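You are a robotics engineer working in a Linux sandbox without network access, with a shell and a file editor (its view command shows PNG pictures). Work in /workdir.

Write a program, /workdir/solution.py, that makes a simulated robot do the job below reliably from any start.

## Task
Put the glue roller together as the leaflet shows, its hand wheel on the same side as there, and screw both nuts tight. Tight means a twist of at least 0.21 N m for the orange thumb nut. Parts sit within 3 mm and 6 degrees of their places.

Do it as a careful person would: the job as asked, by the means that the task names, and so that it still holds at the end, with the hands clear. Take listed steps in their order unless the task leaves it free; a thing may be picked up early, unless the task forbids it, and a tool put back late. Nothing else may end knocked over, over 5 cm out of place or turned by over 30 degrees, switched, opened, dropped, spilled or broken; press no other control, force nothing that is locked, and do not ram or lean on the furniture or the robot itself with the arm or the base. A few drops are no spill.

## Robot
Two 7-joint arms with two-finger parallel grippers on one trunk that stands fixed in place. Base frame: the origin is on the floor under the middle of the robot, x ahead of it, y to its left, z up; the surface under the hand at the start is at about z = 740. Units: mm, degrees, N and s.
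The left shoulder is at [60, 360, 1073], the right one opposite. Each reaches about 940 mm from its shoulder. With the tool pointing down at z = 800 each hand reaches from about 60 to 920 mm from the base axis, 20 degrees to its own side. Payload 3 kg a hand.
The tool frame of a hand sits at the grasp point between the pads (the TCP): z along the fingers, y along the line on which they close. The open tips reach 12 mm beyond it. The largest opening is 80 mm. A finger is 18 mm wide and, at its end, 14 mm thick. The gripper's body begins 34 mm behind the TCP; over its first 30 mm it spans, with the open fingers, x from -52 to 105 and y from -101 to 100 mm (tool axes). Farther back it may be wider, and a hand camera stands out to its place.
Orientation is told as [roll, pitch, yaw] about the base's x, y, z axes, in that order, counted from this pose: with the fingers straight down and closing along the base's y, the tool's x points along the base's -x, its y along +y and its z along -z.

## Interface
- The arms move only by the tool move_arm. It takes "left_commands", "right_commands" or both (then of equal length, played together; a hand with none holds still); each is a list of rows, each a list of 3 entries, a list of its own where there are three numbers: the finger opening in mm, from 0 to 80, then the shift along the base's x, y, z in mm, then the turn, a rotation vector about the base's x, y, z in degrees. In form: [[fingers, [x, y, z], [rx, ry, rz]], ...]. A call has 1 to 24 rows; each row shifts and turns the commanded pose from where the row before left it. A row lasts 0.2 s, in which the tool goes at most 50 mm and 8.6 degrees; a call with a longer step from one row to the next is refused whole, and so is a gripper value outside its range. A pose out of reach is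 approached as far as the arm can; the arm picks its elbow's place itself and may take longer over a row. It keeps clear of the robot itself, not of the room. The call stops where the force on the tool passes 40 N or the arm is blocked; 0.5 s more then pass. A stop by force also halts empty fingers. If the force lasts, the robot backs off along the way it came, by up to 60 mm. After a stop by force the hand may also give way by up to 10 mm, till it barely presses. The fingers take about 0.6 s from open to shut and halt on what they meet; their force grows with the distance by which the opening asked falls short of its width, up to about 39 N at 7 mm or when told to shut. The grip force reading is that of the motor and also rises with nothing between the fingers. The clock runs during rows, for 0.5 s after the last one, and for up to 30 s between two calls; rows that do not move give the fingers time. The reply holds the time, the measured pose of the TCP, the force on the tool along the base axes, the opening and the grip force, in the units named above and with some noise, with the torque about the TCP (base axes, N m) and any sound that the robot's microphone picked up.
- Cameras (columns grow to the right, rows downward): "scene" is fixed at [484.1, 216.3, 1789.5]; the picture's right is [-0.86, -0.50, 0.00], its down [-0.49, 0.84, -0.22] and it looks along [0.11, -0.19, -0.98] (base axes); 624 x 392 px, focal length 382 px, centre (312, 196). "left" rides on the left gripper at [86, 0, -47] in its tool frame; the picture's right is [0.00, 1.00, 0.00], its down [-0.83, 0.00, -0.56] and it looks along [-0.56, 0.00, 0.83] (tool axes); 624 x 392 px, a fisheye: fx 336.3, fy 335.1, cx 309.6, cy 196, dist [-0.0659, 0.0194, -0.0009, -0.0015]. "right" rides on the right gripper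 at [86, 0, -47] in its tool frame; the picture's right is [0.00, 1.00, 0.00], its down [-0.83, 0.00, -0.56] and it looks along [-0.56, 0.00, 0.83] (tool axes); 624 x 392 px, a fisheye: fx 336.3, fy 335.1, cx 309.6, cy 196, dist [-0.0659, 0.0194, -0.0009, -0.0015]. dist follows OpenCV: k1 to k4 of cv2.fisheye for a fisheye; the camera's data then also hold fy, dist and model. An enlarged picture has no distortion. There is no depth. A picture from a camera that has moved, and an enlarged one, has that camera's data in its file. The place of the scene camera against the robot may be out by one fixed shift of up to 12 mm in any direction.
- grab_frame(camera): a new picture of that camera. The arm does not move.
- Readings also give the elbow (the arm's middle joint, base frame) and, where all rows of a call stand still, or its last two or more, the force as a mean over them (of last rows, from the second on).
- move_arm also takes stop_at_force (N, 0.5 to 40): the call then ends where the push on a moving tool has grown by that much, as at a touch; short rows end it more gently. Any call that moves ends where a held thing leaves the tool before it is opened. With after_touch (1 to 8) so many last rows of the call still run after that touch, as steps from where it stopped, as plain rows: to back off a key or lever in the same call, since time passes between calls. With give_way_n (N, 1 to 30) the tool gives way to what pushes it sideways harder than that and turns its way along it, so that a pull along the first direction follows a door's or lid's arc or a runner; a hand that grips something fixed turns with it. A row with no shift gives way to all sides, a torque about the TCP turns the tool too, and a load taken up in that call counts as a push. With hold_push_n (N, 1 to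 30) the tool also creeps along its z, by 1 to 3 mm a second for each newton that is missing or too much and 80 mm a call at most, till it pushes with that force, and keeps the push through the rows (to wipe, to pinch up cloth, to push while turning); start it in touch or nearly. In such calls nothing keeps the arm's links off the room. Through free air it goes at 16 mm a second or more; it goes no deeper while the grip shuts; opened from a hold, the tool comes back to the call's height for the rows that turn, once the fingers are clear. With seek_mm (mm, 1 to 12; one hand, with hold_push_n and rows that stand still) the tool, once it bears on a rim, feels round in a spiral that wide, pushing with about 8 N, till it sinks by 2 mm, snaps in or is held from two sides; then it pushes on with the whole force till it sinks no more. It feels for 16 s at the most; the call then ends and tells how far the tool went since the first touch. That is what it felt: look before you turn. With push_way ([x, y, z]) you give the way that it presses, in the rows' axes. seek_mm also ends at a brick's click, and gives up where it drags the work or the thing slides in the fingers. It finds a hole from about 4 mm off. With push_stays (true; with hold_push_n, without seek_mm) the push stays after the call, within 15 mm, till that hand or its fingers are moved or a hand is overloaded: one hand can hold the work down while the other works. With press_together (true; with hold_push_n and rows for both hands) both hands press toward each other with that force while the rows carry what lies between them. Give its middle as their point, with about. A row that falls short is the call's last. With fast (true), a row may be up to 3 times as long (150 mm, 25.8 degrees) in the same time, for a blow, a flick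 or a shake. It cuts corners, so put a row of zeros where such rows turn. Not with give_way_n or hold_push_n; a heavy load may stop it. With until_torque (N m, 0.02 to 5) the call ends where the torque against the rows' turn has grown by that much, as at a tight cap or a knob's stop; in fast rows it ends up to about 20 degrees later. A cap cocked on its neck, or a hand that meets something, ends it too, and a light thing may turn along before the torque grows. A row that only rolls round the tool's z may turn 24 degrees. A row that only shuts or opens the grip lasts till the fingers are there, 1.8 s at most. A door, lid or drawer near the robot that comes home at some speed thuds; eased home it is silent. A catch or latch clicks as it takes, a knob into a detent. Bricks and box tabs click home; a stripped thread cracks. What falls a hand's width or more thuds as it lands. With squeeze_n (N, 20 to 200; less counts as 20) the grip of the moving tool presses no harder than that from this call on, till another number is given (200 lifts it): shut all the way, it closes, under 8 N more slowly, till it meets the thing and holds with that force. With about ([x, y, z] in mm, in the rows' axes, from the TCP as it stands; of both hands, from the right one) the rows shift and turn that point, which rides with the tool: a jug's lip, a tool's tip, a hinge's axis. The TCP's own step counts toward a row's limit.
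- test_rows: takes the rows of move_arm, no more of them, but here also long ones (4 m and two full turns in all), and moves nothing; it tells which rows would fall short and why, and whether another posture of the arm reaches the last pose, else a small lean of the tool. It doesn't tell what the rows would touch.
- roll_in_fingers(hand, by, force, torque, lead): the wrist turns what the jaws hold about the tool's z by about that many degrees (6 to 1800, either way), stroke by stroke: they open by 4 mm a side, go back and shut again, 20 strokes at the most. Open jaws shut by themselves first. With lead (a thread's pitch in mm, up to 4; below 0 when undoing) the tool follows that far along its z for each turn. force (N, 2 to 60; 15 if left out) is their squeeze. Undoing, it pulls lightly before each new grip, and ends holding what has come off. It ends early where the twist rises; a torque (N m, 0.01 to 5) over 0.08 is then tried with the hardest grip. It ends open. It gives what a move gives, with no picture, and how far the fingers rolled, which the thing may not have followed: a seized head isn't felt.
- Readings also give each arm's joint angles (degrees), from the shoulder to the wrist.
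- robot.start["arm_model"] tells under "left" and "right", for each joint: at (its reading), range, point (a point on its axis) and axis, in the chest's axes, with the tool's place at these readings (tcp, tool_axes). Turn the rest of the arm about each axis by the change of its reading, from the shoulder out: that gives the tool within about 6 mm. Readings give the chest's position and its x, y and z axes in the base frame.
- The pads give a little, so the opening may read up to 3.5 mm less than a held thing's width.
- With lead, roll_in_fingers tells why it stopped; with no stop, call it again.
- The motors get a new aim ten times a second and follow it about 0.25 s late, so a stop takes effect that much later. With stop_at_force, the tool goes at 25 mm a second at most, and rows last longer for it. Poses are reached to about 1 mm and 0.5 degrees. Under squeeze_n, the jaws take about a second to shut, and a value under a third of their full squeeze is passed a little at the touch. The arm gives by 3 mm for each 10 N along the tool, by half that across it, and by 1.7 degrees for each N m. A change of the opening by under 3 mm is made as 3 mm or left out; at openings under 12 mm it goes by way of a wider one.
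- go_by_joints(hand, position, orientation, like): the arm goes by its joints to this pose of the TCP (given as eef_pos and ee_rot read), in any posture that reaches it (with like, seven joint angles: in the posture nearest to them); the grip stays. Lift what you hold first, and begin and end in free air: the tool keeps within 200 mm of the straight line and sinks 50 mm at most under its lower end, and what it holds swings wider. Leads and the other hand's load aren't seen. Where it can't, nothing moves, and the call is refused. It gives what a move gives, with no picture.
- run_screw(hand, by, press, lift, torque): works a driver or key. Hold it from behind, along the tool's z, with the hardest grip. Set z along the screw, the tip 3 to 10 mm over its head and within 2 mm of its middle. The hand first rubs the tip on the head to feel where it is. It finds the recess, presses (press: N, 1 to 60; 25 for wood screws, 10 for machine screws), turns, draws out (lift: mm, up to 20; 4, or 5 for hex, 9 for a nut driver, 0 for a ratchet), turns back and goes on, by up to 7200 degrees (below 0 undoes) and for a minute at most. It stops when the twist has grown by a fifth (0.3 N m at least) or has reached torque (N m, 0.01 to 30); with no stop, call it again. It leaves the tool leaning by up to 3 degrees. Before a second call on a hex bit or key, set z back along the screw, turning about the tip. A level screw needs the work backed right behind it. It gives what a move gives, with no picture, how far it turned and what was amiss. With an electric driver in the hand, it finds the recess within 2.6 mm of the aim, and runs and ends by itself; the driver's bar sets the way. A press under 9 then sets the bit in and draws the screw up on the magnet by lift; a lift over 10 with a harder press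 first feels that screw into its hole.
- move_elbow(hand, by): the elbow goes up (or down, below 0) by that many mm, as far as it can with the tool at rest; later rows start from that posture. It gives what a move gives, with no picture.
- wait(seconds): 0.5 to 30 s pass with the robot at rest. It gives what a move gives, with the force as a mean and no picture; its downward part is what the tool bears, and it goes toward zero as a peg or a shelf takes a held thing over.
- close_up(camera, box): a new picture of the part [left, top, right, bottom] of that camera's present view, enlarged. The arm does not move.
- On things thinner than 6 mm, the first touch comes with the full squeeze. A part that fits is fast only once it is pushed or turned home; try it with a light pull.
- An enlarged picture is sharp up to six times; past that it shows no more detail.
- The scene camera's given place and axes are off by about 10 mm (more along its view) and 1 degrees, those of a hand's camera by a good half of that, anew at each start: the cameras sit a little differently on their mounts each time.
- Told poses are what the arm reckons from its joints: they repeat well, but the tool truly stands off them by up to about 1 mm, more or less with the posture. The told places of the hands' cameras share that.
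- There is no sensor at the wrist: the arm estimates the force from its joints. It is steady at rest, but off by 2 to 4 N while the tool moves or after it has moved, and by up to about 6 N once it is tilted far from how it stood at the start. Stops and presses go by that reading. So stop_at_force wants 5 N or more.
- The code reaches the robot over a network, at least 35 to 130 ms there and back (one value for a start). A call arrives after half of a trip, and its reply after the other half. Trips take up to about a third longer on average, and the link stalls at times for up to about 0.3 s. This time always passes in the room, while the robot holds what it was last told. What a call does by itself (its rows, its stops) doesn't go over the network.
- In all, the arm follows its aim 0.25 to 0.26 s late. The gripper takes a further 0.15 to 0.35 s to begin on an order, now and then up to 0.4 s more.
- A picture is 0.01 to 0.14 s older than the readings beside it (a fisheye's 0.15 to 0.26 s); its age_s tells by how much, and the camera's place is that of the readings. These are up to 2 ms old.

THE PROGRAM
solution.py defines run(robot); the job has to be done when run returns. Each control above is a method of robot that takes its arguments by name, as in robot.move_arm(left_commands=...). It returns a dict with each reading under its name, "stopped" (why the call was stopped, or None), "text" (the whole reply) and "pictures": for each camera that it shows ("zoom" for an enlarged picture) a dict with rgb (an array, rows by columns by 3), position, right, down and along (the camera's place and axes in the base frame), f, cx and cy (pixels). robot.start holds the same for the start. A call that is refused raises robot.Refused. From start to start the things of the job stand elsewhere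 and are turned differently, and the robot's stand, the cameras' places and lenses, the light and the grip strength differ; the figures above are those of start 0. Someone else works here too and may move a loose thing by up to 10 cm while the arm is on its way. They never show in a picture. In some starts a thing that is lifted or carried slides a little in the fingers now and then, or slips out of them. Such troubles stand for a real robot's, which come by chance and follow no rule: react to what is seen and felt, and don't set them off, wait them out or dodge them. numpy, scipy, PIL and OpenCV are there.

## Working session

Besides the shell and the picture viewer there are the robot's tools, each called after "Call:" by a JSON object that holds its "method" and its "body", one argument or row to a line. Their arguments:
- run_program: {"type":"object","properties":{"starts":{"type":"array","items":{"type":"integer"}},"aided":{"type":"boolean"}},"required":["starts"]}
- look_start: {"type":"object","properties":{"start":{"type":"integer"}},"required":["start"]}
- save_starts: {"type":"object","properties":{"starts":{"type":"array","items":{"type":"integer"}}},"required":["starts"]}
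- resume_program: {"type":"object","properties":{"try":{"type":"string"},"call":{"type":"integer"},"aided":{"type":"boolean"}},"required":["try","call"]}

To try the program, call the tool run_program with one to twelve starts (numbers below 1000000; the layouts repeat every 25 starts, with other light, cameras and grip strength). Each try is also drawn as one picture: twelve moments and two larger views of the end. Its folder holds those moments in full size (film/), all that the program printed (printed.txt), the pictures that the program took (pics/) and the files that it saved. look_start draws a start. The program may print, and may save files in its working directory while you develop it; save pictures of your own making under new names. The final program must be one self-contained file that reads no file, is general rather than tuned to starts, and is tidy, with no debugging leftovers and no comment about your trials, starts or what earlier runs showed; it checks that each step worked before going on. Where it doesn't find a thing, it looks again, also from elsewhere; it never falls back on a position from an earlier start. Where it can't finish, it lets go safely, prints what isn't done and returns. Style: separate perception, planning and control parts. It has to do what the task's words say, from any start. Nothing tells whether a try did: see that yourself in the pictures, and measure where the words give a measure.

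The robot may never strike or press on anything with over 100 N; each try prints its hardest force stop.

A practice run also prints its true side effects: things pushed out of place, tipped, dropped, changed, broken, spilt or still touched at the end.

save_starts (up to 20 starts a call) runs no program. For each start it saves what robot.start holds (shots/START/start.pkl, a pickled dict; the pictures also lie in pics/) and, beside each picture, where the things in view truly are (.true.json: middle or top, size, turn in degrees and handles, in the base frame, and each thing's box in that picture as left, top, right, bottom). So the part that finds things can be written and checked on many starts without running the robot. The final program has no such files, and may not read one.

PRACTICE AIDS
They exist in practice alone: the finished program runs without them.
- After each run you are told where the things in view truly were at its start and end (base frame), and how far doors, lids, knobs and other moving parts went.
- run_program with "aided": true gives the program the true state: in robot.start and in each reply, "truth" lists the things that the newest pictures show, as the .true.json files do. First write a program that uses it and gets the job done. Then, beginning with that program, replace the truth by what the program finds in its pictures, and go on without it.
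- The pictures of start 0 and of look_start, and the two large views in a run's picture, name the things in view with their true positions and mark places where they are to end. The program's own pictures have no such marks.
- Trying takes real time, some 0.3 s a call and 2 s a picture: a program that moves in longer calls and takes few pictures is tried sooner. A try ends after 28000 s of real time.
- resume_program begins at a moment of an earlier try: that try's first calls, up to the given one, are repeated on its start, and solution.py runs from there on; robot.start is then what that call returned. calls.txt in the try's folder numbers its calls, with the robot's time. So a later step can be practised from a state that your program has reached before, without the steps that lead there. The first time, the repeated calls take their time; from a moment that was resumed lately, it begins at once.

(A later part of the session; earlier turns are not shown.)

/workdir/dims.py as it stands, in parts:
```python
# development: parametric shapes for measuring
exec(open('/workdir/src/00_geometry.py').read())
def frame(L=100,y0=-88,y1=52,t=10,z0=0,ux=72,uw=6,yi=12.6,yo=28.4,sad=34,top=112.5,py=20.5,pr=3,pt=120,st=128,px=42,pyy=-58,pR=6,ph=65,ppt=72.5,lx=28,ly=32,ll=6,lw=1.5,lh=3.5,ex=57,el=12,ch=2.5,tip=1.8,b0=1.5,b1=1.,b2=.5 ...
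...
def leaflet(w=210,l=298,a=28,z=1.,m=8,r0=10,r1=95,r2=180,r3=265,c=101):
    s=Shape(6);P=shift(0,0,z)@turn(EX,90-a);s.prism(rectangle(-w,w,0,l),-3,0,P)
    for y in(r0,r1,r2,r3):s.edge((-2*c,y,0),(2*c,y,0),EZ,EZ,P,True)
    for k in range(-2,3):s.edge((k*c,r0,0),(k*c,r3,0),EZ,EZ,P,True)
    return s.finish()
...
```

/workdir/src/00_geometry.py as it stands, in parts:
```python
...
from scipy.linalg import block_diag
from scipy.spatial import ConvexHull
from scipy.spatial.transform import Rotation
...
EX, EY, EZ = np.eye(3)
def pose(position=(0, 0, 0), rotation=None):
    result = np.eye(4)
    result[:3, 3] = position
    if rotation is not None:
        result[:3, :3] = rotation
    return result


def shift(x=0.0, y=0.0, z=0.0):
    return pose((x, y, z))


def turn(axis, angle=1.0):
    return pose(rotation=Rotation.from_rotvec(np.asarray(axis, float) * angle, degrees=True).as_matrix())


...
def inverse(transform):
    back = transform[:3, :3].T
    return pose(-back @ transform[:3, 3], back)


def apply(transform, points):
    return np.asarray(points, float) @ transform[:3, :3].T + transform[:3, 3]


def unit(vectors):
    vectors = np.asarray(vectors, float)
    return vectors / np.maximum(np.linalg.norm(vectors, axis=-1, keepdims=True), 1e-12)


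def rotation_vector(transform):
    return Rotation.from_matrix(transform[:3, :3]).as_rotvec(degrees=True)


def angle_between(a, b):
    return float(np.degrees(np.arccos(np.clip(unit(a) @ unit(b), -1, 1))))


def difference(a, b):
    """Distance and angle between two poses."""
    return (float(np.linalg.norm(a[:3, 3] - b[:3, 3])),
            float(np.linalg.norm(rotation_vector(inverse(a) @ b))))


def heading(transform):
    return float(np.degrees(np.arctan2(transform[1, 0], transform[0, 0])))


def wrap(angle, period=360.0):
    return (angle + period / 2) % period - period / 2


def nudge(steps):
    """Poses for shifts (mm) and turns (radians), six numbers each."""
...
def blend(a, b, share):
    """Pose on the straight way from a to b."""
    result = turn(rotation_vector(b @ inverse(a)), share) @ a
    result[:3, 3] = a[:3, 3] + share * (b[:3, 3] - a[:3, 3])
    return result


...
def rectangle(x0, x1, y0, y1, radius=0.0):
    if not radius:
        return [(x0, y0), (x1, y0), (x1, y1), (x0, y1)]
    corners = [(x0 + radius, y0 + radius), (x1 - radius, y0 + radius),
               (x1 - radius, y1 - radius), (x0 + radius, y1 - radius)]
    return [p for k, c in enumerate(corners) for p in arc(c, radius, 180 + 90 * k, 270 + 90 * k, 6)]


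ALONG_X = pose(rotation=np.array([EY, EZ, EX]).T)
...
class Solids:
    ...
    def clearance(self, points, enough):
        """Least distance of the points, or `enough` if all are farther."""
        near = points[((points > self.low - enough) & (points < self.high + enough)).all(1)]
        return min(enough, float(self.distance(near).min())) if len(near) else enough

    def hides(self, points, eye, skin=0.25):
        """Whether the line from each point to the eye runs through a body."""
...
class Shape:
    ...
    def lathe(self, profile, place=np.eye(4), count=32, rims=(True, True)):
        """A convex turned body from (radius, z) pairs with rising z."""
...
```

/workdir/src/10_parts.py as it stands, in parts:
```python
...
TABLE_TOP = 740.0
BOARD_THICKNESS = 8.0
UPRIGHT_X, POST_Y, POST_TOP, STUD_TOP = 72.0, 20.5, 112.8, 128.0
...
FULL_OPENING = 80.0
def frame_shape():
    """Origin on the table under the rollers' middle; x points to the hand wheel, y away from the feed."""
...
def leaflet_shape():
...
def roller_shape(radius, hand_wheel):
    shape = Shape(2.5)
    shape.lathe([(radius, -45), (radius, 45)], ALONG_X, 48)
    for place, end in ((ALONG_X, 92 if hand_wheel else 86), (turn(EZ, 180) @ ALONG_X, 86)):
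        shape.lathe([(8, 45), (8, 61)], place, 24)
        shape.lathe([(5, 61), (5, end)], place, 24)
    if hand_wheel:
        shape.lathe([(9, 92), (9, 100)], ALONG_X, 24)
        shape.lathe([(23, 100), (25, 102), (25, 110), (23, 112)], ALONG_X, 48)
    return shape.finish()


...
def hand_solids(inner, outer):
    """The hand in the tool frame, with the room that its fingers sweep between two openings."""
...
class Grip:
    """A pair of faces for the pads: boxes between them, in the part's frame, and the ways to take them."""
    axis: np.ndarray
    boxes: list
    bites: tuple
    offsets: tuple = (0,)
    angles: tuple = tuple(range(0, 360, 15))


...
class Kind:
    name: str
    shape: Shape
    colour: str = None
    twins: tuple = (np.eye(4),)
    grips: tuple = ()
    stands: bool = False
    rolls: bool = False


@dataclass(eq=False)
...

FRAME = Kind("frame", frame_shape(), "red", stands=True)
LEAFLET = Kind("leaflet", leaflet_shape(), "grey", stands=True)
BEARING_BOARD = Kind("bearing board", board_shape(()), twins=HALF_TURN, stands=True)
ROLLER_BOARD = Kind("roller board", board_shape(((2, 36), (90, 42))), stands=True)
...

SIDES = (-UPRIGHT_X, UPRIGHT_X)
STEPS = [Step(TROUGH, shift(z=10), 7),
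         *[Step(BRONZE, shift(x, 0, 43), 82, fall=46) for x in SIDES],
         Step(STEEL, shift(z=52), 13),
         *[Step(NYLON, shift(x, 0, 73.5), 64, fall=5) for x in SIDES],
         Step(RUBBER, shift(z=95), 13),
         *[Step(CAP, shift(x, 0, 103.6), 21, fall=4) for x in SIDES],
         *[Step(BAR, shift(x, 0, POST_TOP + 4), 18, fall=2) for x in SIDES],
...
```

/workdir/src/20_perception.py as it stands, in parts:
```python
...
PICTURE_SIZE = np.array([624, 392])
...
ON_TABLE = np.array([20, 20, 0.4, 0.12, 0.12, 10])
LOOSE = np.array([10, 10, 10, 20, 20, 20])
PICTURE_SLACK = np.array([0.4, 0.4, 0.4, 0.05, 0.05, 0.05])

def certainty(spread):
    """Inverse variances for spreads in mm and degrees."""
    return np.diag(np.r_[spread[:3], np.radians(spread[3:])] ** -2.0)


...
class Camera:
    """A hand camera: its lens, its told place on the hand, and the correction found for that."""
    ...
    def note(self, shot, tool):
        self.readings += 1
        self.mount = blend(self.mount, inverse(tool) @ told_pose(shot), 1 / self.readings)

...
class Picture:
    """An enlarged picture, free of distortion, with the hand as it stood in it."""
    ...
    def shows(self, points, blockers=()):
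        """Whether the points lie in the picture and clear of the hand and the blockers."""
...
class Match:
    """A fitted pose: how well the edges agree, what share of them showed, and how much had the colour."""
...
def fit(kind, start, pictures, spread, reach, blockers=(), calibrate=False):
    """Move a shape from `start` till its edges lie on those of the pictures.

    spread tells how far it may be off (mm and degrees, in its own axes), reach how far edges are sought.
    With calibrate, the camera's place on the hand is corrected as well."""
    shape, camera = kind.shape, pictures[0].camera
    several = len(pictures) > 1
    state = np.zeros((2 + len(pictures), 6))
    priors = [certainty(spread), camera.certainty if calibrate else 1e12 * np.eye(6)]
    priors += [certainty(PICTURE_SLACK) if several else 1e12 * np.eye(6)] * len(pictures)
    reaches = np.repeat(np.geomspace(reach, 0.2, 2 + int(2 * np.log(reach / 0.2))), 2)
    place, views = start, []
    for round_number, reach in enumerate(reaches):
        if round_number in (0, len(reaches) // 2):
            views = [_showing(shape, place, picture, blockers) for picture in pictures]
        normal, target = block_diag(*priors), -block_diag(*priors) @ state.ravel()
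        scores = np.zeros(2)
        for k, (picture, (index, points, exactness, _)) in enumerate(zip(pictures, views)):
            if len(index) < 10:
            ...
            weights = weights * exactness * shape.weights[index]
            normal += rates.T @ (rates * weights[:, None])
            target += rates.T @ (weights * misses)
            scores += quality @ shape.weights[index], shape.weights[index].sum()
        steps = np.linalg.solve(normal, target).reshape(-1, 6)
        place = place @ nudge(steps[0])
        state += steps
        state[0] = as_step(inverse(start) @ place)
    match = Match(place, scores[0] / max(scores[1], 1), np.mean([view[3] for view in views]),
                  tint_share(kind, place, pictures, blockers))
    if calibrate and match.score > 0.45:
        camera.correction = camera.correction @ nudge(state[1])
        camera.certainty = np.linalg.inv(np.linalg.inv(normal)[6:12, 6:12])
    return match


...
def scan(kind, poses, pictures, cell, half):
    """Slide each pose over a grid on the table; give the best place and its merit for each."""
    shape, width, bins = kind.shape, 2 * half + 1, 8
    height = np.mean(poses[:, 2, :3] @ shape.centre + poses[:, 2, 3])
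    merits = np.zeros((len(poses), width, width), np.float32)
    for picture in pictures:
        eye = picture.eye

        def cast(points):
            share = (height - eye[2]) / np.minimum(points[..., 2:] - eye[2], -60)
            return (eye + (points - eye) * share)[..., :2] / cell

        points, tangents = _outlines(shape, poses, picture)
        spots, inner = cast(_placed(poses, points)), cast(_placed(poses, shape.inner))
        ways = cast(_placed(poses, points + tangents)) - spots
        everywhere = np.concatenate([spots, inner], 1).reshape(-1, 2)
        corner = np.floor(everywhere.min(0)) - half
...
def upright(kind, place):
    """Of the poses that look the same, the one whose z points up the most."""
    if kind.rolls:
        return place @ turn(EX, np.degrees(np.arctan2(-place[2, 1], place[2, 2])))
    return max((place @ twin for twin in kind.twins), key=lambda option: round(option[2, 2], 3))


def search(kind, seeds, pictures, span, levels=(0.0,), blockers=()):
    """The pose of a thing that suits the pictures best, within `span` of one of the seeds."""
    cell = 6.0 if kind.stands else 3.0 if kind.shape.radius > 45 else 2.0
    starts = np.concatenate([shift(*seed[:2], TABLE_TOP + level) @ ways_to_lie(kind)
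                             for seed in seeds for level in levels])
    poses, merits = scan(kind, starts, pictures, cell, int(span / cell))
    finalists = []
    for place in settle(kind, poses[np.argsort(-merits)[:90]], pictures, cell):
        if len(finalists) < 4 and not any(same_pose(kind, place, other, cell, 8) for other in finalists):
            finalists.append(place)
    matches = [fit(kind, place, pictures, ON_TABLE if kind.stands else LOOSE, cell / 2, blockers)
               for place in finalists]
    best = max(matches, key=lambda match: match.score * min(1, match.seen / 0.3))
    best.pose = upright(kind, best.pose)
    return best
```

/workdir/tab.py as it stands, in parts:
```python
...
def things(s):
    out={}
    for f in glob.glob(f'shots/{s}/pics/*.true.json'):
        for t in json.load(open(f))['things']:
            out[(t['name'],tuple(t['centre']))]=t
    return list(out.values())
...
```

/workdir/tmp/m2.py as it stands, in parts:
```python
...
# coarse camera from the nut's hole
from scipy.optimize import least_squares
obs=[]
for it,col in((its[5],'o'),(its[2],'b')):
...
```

View /workdir/tmp/a.png

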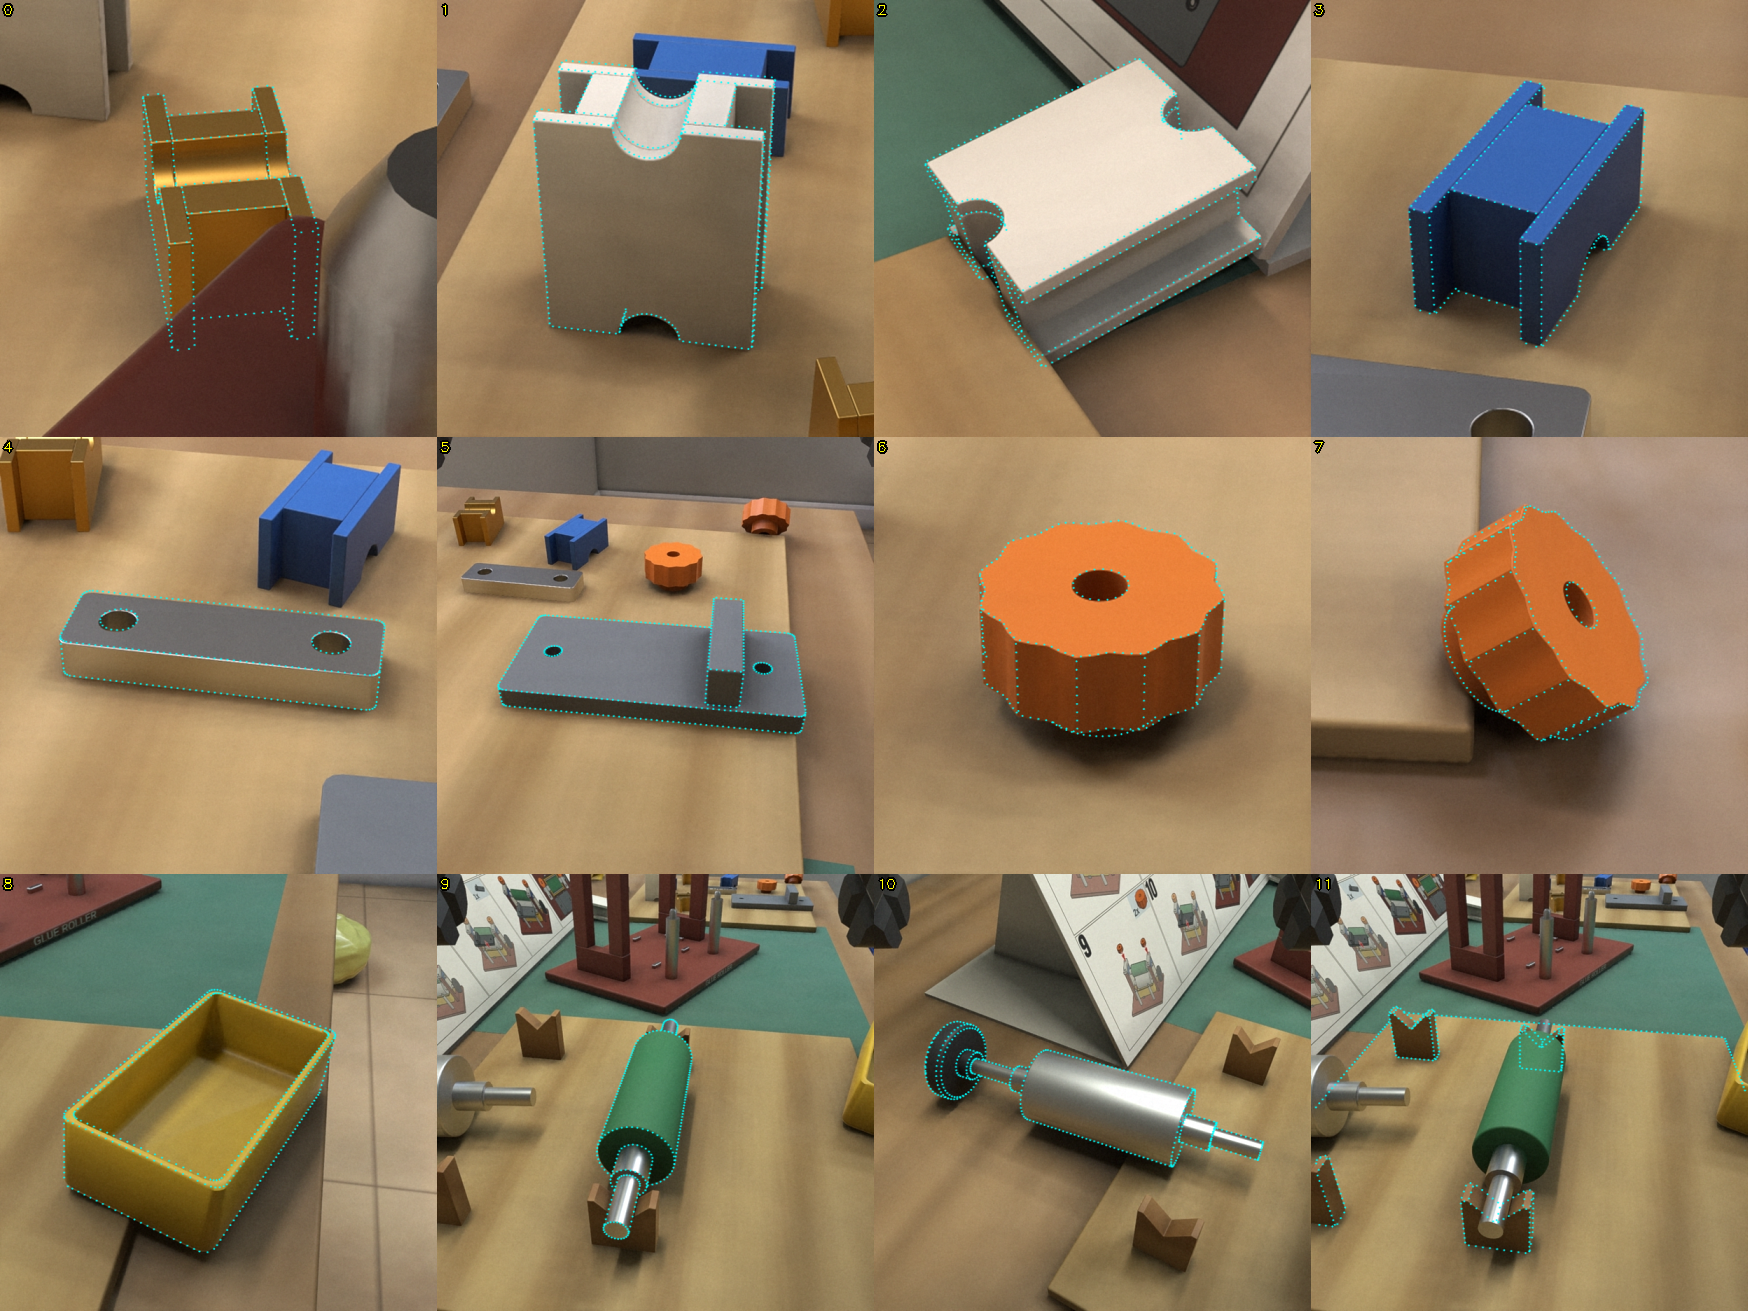

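```bash
cd /workdir; python3 - <<'EOF'
p='src/10_parts.py'
s=open(p).read()
s=s.replace('''        shape.lathe([(23, 100), (25, 102), (25, 110), (23, 112)], ALONG_X, 48)''','''        shape.bevel = 2.0
        shape.lathe([(25, 100), (25, 112)], ALONG_X, 48)''')
s=s.replace("tuple(range(0, 360, 15))","tuple(range(0, 360, 10))")
s=s.replace('''FRAME = Kind("frame", frame_shape(), "red", stands=True)
LEAFLET = Kind("leaflet", leaflet_shape(), "grey", stands=True)
''','''SIDES = (-UPRIGHT_X, UPRIGHT_X)
FRAME = Kind("frame", frame_shape(), "red", stands=True, grips=(
    *[Grip(EY, [((x - 6, -28.4, 88), (x + 6, 28.4, POST_TOP))], (22,), angles=(0, -10, 10, -20, 20)) for x in SIDES],
    *[Grip(EX, [((x - 6, y - 7.9, 88), (x + 6, y + 7.9, POST_TOP))], (17,), angles=(0, -15, 15, -30, 30))
      for x in SIDES for y in (-POST_Y, POST_Y)]))
LEAFLET = Kind("leaflet", leaflet_shape(), "grey", stands=True, berth=4.0)
''')
s=s.replace('''SIDES = (-UPRIGHT_X, UPRIGHT_X)
STEPS''','STEPS')
s=s.replace('''    rolls: bool = False
''','''    rolls: bool = False
    berth: float = 0.0
''')
open(p,'w').write(s)
p='src/20_perception.py'
s=open(p).read()
s=s.replace('''    With calibrate, the camera's place on the hand is corrected as well."""
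    shape, camera = kind.shape, pictures[0].camera
    several = len(pictures) > 1
''','''    With calibrate, the camera's place on the hand is corrected as well. From a single picture,
    the pose is the one that this picture shows, whatever the error of the camera's told place."""
    shape, camera = kind.shape, pictures[0].camera
''')
s=s.replace('''    priors += [certainty(PICTURE_SLACK) if several else 1e12 * np.eye(6)] * len(pictures)
''','''    for picture in pictures:
        doubt = np.linalg.inv(certainty(PICTURE_SLACK)) + (not calibrate) * np.linalg.inv(picture.camera.certainty)
        priors.append(np.linalg.inv(doubt))
''')
s=s.replace('''    match = Match(place, scores[0]''','''    if len(pictures) == 1:
        place = pictures[0].pose @ inverse(pictures[0].pose @ nudge(state[2])) @ place
    match = Match(place, scores[0]''')
s=s.replace('''    best.pose = upright(kind, best.pose)
    return best
''','''    best.pose = upright(kind, best.pose)
    return best


def on_table(place):
    return shift(*place[:2, 3], TABLE_TOP) @ turn(EZ, heading(place))


def calibrate(pictures, sightings, blockers):
    """Correct a camera's place on its hand from pictures of the frame, and the pose that each one shows."""
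    camera, start = pictures[0].camera, on_table(sightings[0])
    marks = np.array([(x, y, z) for x in SIDES for y, z in ((0, POST_TOP), (-80, 0), (50, 0))])
    seen = [apply(inverse(picture.pose) @ place, marks) for picture, place in zip(pictures, sightings)]
    stiffness = np.linalg.cholesky(camera.certainty).T

    def frame_at(values):
        return start @ shift(*values[6:8]) @ turn(EZ, values[8])

    def misses(values):
        gaps = [apply(picture.pose @ nudge(values[:6]), points) - apply(frame_at(values), marks)
                for picture, points in zip(pictures, seen)]
        return np.r_[np.ravel(gaps), stiffness @ values[:6]]

    values = least_squares(misses, np.zeros(9), loss="soft_l1", x_scale=[1] * 3 + [0.005] * 3 + [1] * 3).x
    before = camera.correction
    camera.correction = before @ nudge(values[:6])
    match = fit(FRAME, frame_at(values), pictures, ON_TABLE, 1.5, blockers, calibrate=True)
    if match.score <= GOOD_SCORE:
        camera.correction = before
    return match
''')
s=s.replace("if calibrate and match.score > 0.45:","if calibrate and match.score > GOOD_SCORE:")
s=s.replace("PICTURE_SLACK = np","GOOD_SCORE = 0.45\nPICTURE_SLACK = np")
open(p,'w').write(s)
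p='src/00_geometry.py'
s=open(p).read()
s=s.replace("from scipy.spatial import ConvexHull","from scipy.optimize import least_squares\nfrom scipy.spatial import ConvexHull")
open(p,'w').write(s)
EOF
cat > src/30_planning.py <<'EOF'


# ======================================================================================
# Planning: reach, free room, routes, viewpoints, grasps, and drawing the frame nearer
# ======================================================================================
DOWN = turn(EY, 180)
CEILING = TABLE_TOP + 155
TRAVEL_ROOM = 12.0


@dataclass(eq=False)
class Postures:
    """For each tool pose: its cost (inf if out of reach), the wrist's turn, and balls round the forearm."""
    cost: np.ndarray
    twist: np.ndarray
    bearing: np.ndarray
    balls: np.ndarray


class Kinematics:
    """An arm with its elbow up, measured from the robot's model of it."""

    def __init__(self, model, chest):
        points, axes = apply(chest, model["point"]), np.array(model["axis"]) @ chest[:3, :3].T
        tool = chest @ pose(model["tcp"], np.array(model["tool_axes"]).T)
        self.shoulder, elbow, wrist = points[0], points[3], points[4]
        self.upper, self.fore = np.linalg.norm(elbow - self.shoulder), np.linalg.norm(wrist - elbow)
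        self.droop = np.arccos(abs(unit(wrist - elbow) @ axes[4]))
        x, y, z = -apply(inverse(tool), wrist)
        self.back, self.aside = z, np.hypot(x, y)
        turns = np.sign(axes[6] @ tool[:3, 2]) * (np.array(model["range"][6]) - model["at"][6])
        self.mid_twist, self.free_twist = turns.mean() - np.degrees(np.arctan2(y, x)), np.ptp(turns) / 2 - 14

    def postures(self, tools):
        tools = np.asarray(tools)
        along = tools[..., :3, 2]
        hub = tools[..., :3, 3] - self.back * along
        forearm = unit(unit(hub - self.shoulder) - 0.6 * EZ)
        for _ in range(6):
            outward = unit(forearm - (forearm * along).sum(-1, keepdims=True) * along)
            line = hub - self.aside * outward - self.shoulder
            length = np.linalg.norm(line, axis=-1, keepdims=True)
            inner = (self.fore ** 2 + length ** 2 - self.upper ** 2) / (2 * self.fore * length)
            slope = np.arcsin(line[..., 2:] / length) - np.arccos(np.clip(inner, -1, 1)) - self.droop
            forearm = unit(line * (1, 1, 0)) * np.cos(slope) + EZ * np.sin(slope)
        sideways = np.cross(along, outward)
        twist = np.degrees(np.arctan2((tools[..., :3, 0] * sideways).sum(-1), (tools[..., :3, 0] * outward).sum(-1)))
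        twist = wrap(twist - self.mid_twist)
        stretch = length[..., 0] / (self.upper + self.fore)
        bend = np.degrees(np.arccos(np.clip((forearm * along).sum(-1), -1, 1)))
        forward = (outward * line).sum(-1) > 0
        cost = (np.maximum(stretch - 0.94, 0) / 0.04) ** 2 + (np.maximum(35 - bend, 0) / 15) ** 2 + (
            np.maximum(np.abs(twist) - self.free_twist + 25, 0) / 25) ** 2
        able = (stretch < 0.99) & (stretch > 0.33) & (bend > 14) & forward & (np.abs(twist) < self.free_twist)
        wrist = self.shoulder + line
        balls = [wrist - back * forearm + side * sideways for back in (0, 90, 180) for side in (-75, 0, 75)]
        return Postures(np.where(able, cost, np.inf), twist + self.mid_twist,
                        np.degrees(np.arctan2(line[..., 1], line[..., 0])), np.stack(balls, -2))

    def split(self, tools):
        """Each pose's lean from the vertical, as a rotation vector, and its turn as the wrist is wound."""
        tools, postures = np.asarray(tools), self.postures(tools)
        axes = np.cross(-EZ, tools[:, :3, 2])
        leans = unit(axes) * np.arctan2(np.linalg.norm(axes, axis=1), -tools[:, 2, 2])[:, None]
        across = Rotation.from_rotvec(-leans).apply(tools[:, :3, 0])
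        wound = postures.bearing - postures.twist
        return np.degrees(leans), wound + wrap(np.degrees(np.arctan2(across[:, 1], across[:, 0])) - wound) - 180

    def sweep(self, start, goal):
        """Poses on the straight way, turning the way round that the wrist's range allows."""
        leans, spins = self.split([start, goal])
        count = int(max(np.linalg.norm(goal[:3, 3] - start[:3, 3]) / 25,
                        np.hypot(spins[1] - spins[0], np.linalg.norm(leans[1] - leans[0])) / 7.5)) + 1
        shares = np.arange(1, count + 1) / count
        return [pose(start[:3, 3] + share * (goal[:3, 3] - start[:3, 3]))
                @ turn(leans[0] + share * (leans[1] - leans[0]))
                @ turn(EZ, spins[0] + share * (spins[1] - spins[0])) @ DOWN for share in shares]


class Obstacles:
    """The table and some of the things on it."""
    BALL_RADIUS = 58.0

    def __init__(self, things):
        self.things = list(things)
        self.clouds = [apply(thing.pose, thing.solids.cloud) for thing in self.things]
        self.boxes = np.array([(cloud.min(0), cloud.max(0)) for cloud in self.clouds]).reshape(-1, 2, 3)

    def _near(self, points, enough):
        gaps = np.maximum(self.boxes[:, 0] - points.max(0), points.min(0) - self.boxes[:, 1]).max(1)
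        return [(self.things[k], self.clouds[k]) for k in np.flatnonzero(gaps < enough + 5)]

    def room(self, solids, place, enough):
        """Free distance round these solids, counted up to `enough`."""
        points, back = apply(place, solids.cloud), inverse(place)
        least = min(enough, points[:, 2].min() - TABLE_TOP)
        for thing, cloud in self._near(points, enough):
            reach = least + thing.kind.berth
            if least > 0:
                least = min(solids.clearance(apply(back, cloud), reach),
                            thing.solids.clearance(apply(inverse(thing.pose), points), reach)) - thing.kind.berth
        return least

    def way_room(self, kinematics, tools, bodies, enough):
        """Least room along these tool poses for the bodies (solids, pose in the tool); -inf if out of reach."""
        postures = kinematics.postures(tools)
        if not np.isfinite(postures.cost).all() or np.abs(np.diff(postures.twist)).max(initial=0) > 60:
            return -np.inf
        balls, reach = postures.balls.reshape(-1, 3), enough + self.BALL_RADIUS
        least = min([reach, balls[:, 2].min() - TABLE_TOP - BOARD_THICKNESS] + [
            thing.solids.clearance(apply(inverse(thing.pose), balls), reach)
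            for thing, _ in self._near(balls, reach)]) - self.BALL_RADIUS
        for tool, (solids, place) in itertools.product(tools, bodies):
            if least > 0:
                least = self.room(solids, tool @ place, least)
        return least

    def hide(self, points, eye):
        """Which of the points some thing hides from the eye."""
        hidden = np.zeros(len(points), bool)
        for thing, _ in self._near(np.vstack([points, eye]), 0):
            back = inverse(thing.pose)
            hidden |= thing.solids.hides(apply(back, points), apply(back, eye))
        return hidden


def lowest(tool, bodies):
    return min(apply(tool @ place, solids.corners)[:, 2].min() for solids, place in bodies)


def raised(tool, bodies):
    """The pose straight above this one from which the bodies pass over everything but the leaflet."""
    return shift(z=max(0.0, CEILING - lowest(tool, bodies))) @ tool


def line(start, goal, spacing):
    count = int(max(difference(start, goal)) / spacing) + 1
    return [blend(start, goal, k / count) for k in range(count + 1)]


def plan_route(arm, obstacles, goal):
    """Poses that lead up, across and to the place above the goal from which the tool sinks to it."""
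    bodies, kinematics = arm.bodies(), arm.kinematics
    first, last = raised(arm.aim, bodies), raised(goal, bodies)
    wanted = min([TRAVEL_ROOM] + [obstacles.way_room(kinematics, [end], bodies, TRAVEL_ROOM) - 1
                                  for end in (first, last)])

    def drawn_back(tool, by):
        return pose(by * unit((kinematics.shoulder - tool[:3, 3]) * (1, 1, 0)) + by / 4 * EZ) @ tool

    for by in (0, 40, 90, 160, 240):
        corners = [first, drawn_back(first, by), drawn_back(last, by), last] if by else [first, last]
        way = [raised(tool, bodies) for a, b in zip(corners, corners[1:]) for tool in kinematics.sweep(a, b)]
        if obstacles.way_room(kinematics, way, bodies, TRAVEL_ROOM) >= max(wanted, 2):
            return [first] + way
    return None


def in_sight(arm, tool, point, radius, obstacles):
    """Whether the hand's camera, with the tool at this pose, sees round the point."""
    view = tool @ arm.camera.mount @ arm.camera.correction
    points = point + radius * np.array([(0, 0, 0), EX, -EX, EY, -EY])
    pixels = arm.camera.pixels(apply(inverse(view), points))
    back = inverse(tool)
    eye = apply(back, view[:3, 3])
    local = apply(back, points)
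    return bool(((pixels > 8) & (pixels < PICTURE_SIZE - 8)).all()
                and not arm.hand.hides(local, eye + 35 * unit(local[0] - eye)).any()
                and not obstacles.hide(points, view[:3, 3]).any())


def plan_view(arm, obstacles, blockers, point, radius, distance, earlier=()):
    """A pose from which the camera sees the point, if possible from another side than the earlier eyes did."""
    mount = arm.camera.mount @ arm.camera.correction
    outward = unit((point - arm.kinematics.shoulder) * (1, 1, 0))
    tools, costs = [], []
    for lean, yaw, aim in itertools.product((0, 14, 28, -14), range(0, 360, 20), (4, 16)):
        tool = turn(np.cross(outward, EZ), lean) @ turn(EZ, yaw) @ DOWN
        sight = (tool @ mount @ turn(EX, aim))[:3, 2]
        steepness = angle_between(sight, -EZ)
        sameness = sum(np.exp(-(angle_between(sight, point - eye) / 35) ** 2) for eye in earlier)
        for stretch in (1.0, 1.25):
            tools.append(pose(point - stretch * distance * sight - (tool @ mount)[:3, 3]) @ tool)
            costs.append(6 * sameness + ((steepness - 30) / 16) ** 2 + abs(lean) / 40 + 3 * (stretch - 1))
    tools = np.array(tools)
    spins = arm.kinematics.split(np.concatenate([tools, arm.aim[None]]))[1]
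    costs = (np.array(costs) + arm.kinematics.postures(tools).cost + np.abs(spins[:-1] - spins[-1]) / 250
             + np.linalg.norm(tools[:, :3, 3] - arm.aim[:3, 3], axis=1) / 500)
    for k in np.argsort(costs)[:np.isfinite(costs).sum()]:
        tool = tools[k]
        if (lowest(tool, arm.bodies()) > CEILING - 1 and in_sight(arm, tool, point, radius, blockers)
                and obstacles.way_room(arm.kinematics, [tool], arm.bodies(), 25) >= 20
                and plan_route(arm, obstacles, tool)):
            return tool
    return None
EOF
cat > src/40_control.py <<'EOF'


# ======================================================================================
# Control: one arm's moves, grip and pictures
# ======================================================================================
class Setback(Exception):
    """A step did not work out; it may be tried again after a new look."""


class Arm:
    """Keeps the pose that the arm was last told (aim), what it reads, and what it holds."""

    def __init__(self, robot, side):
        self.robot, self.side = robot, side
        start = robot.start
        chest = pose(start["chest position"], np.array(start["chest axes"]).T)
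        self.kinematics = Kinematics(start["arm_model"][side], chest)
        self.read(start)
        self.aim, self.opening = self.tool, self.gap
        self.camera = Camera(start["pictures"][side], self.tool)
        self.load, self.in_hand = None, None

    def read(self, reply):
        def value(name):
            return np.array(reply[f"{self.side}_{name}"], float)

        rotation = Rotation.from_euler("xyz", value("ee_rot"), degrees=True).as_matrix()
        self.tool = pose(value("eef_pos"), rotation) @ DOWN
        self.gap, self.force, self.moment = float(value("finger_gap")), value("contact_force"), value("moment")
        self.stopped, self.report = reply["stopped"], reply["text"]

    @property
    def hand(self):
        return hand_solids(round(self.gap), round(self.gap))

    def bodies(self):
        return [(self.hand, np.eye(4))] + ([(self.load.solids, self.in_hand)] if self.load else [])

    def _send(self, rows, **options):
        """Play rows; False if the arm stopped or fell short."""
        try:
            self.read(self.robot.move_arm(**{f"{self.side}_commands": rows}, **options))
        except self.robot.Refused as refusal:
            raise Setback(f"a move was refused: {refusal}") from refusal
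        return not self.stopped and "out of reach" not in self.report

    def follow(self, way, step=45.0, **options):
        """Go through these poses in rows of at most `step` mm; False if the arm did not get there."""
        rows = []
        for goal in way:
            move, spin = goal[:3, 3] - self.aim[:3, 3], rotation_vector(goal @ inverse(self.aim))
            count = int(max(np.linalg.norm(move) / step, np.linalg.norm(spin) / 8.3)) + 1
            rows += [[self.opening, (move / count).tolist(), (spin / count).tolist()]] * count
            self.aim = goal
        for first in range(0, len(rows), 24):
            if not self._send(rows[first:first + 24], **options):
                self.aim = self.tool
                return False
        if max(difference(self.aim, self.tool)) > 5:
            self.aim = self.tool
            return False
        return True

    def feel_to(self, goal, step=5.0, force=12.0):
        """Go there slowly; False at a touch."""
        return self.follow([goal], step, stop_at_force=force)

    def set_fingers(self, opening):
        self.opening = float(np.clip(opening, 0, FULL_OPENING))
        self._send([[self.opening, [0, 0, 0], [0, 0, 0]]])

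    def photograph(self, point, radius):
        """An enlarged picture of what lies within the radius round a point."""
        view = self.tool @ self.camera.mount @ self.camera.correction
        seen = apply(inverse(view), point)
        middle = np.clip(self.camera.pixels(seen), 30, PICTURE_SIZE - 30)
        half = max(50.0, self.camera.focal[0] * np.arctan(radius / np.linalg.norm(seen)))
        box = np.r_[np.maximum(middle - half, 0), np.minimum(middle + half, PICTURE_SIZE)]
        shot = self.robot.close_up(camera=self.side, box=box.astype(int).tolist())["pictures"]["zoom"]
        self.camera.note(shot, self.tool)
        return Picture(shot, self.camera, self.hand)
EOF
cat > src/50_survey.py <<'EOF'


# ======================================================================================
# The bench: what is known to be where, and the looks that keep that true
# ======================================================================================
WORK_AREA = np.array([(490.0, -570.0), (990.0, 570.0)])
PARTS = [step.kind for step in STEPS]
PART_COLOURS = sorted({kind.colour for kind in PARTS})


def grid(low, high, spacing):
    """Middles of cells of about that size that fill a rectangle."""
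    counts = np.maximum(np.round((np.asarray(high) - low) / spacing), 1).astype(int)
    return [low + (np.array(cell) + 0.5) * (np.asarray(high) - low) / counts for cell in np.ndindex(*counts)]


class Bench:
    def __init__(self, robot):
        self.arms = [Arm(robot, "left"), Arm(robot, "right")]
        self.things = []

    def all_of(self, *kinds):
        return [thing for thing in self.things if thing.kind in kinds]

    @property
    def frame(self):
        return self.all_of(FRAME)[0]

    def others(self, *left_out):
        held = [arm.load for arm in self.arms]
        return [thing for thing in self.things if thing not in left_out and thing not in held]

    def nearest_arm(self, point):
        return min(self.arms, key=lambda arm: np.linalg.norm(point - arm.kinematics.shoulder))

    def missing(self):
        return [kind for kind in dict.fromkeys(PARTS) if len(self.all_of(kind)) < PARTS.count(kind)]

    def set_frame(self, place):
        self.frame.pose = on_table(place)
        for thing in self.things:
            if thing.step:
                thing.pose = self.frame.pose @ thing.step.seat

    # ---- moving about

    def rest_pose(self, arm):
        shoulder = arm.kinematics.shoulder
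        return shift(shoulder[0] + 390, shoulder[1] + 160 * np.sign(shoulder[1]), TABLE_TOP + 310) @ DOWN

    def park(self, arm):
        if difference(arm.aim, self.rest_pose(arm))[0] > 20:
            self._travel(arm, self.rest_pose(arm))

    def travel(self, arm, goal):
        """Bring the tool to the goal, with the other arm out of the way."""
        for other in self.arms:
            if other is not arm:
                self.park(other)
        self._travel(arm, goal)

    def _travel(self, arm, goal):
        way = plan_route(arm, Obstacles(self.others()), goal)
        if way is None:
            raise Setback("no free way leads there")
        way = way[:1] + way[2:-1:1] * 0 + way[1:]
        if not arm.follow(way, 35.0) or (difference(arm.aim, goal)[0] > 0.01 and not arm.feel_to(goal)):
            raise Setback(f"the {arm.side} arm was stopped on its way ({arm.stopped or 'out of reach'})")

    def look(self, arm, point, radius, distance, earlier=(), through=()):
        """Go where the camera sees the point, and take a picture; None if there is no such place."""
        everything, blockers = Obstacles(self.others()), Obstacles(self.others(*through))
        tool = (plan_view(arm, everything, blockers, point, 0.5 * radius, distance, earlier)
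                or_none(plan_view(arm, everything, Obstacles([]), point, 0.3 * radius, distance, earlier)))
EOF
echo
```

```text
(no output)
```

```bash
cd /workdir; df -h . | tail -1; ls runs/008_start5/pics | head; cat runs/008_start5/calls.txt | head -20; cat runs/008_start5/pics/*zoom.json | head -c 700; du -sh runs; cat runs/008_start5/printed.txt | tail -5
```

```text
/dev/vda        252G  1.8G   80G   3% /
000_left.json
000_left.png
000_right.json
000_right.png
000_scene.json
000_scene.png
1 1.4 s move_arm
2 5.0 s move_arm
3 7.2 s move_arm
4 8.2 s wait
5 10.2 s move_arm
6 11.3 s wait
7 12.2 s move_arm
8 13.3 s wait
9 14.3 s move_arm
10 15.3 s wait
11 16.5 s move_arm
12 17.6 s wait
13 19.4 s move_arm
14 20.4 s wait
15 22.2 s move_arm
16 23.3 s wait
17 25.5 s move_arm
18 26.5 s wait
19 28.7 s move_arm
20 29.8 s wait
297M	runs
STOP stopped in row 6 (left hand): the held thing left the tool; the commanded pose is now the measured one
turn [641.5, 44.4, 850.6] [0.2, -0.2, -62.8] [-3.0, 1.1, -0.4] [0.05, 0.43, -0.34] 18.2 27.7
free [850.0, 281.6, 772.7] [-0.2, -15.0, 6.2] [0.3, -0.8, 1.3] [0.11, 0.12, 0.03] 79.8 0.0
grip [850.5, 282.8, 771.5] [-0.2, -15.0, 6.2] [0.2, -0.7, 1.6] [0.09, 0.07, 0.06] 43.8 27.8
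lift [849.4, 282.9, 812.4] [-0.2, -14.9, 6.2] [1.2, -1.7, -4.1] [0.28, 0.27, -0.15] 43.8 27.8cat: 'runs/008_start5/pics/*zoom.json': No such file or directory
```

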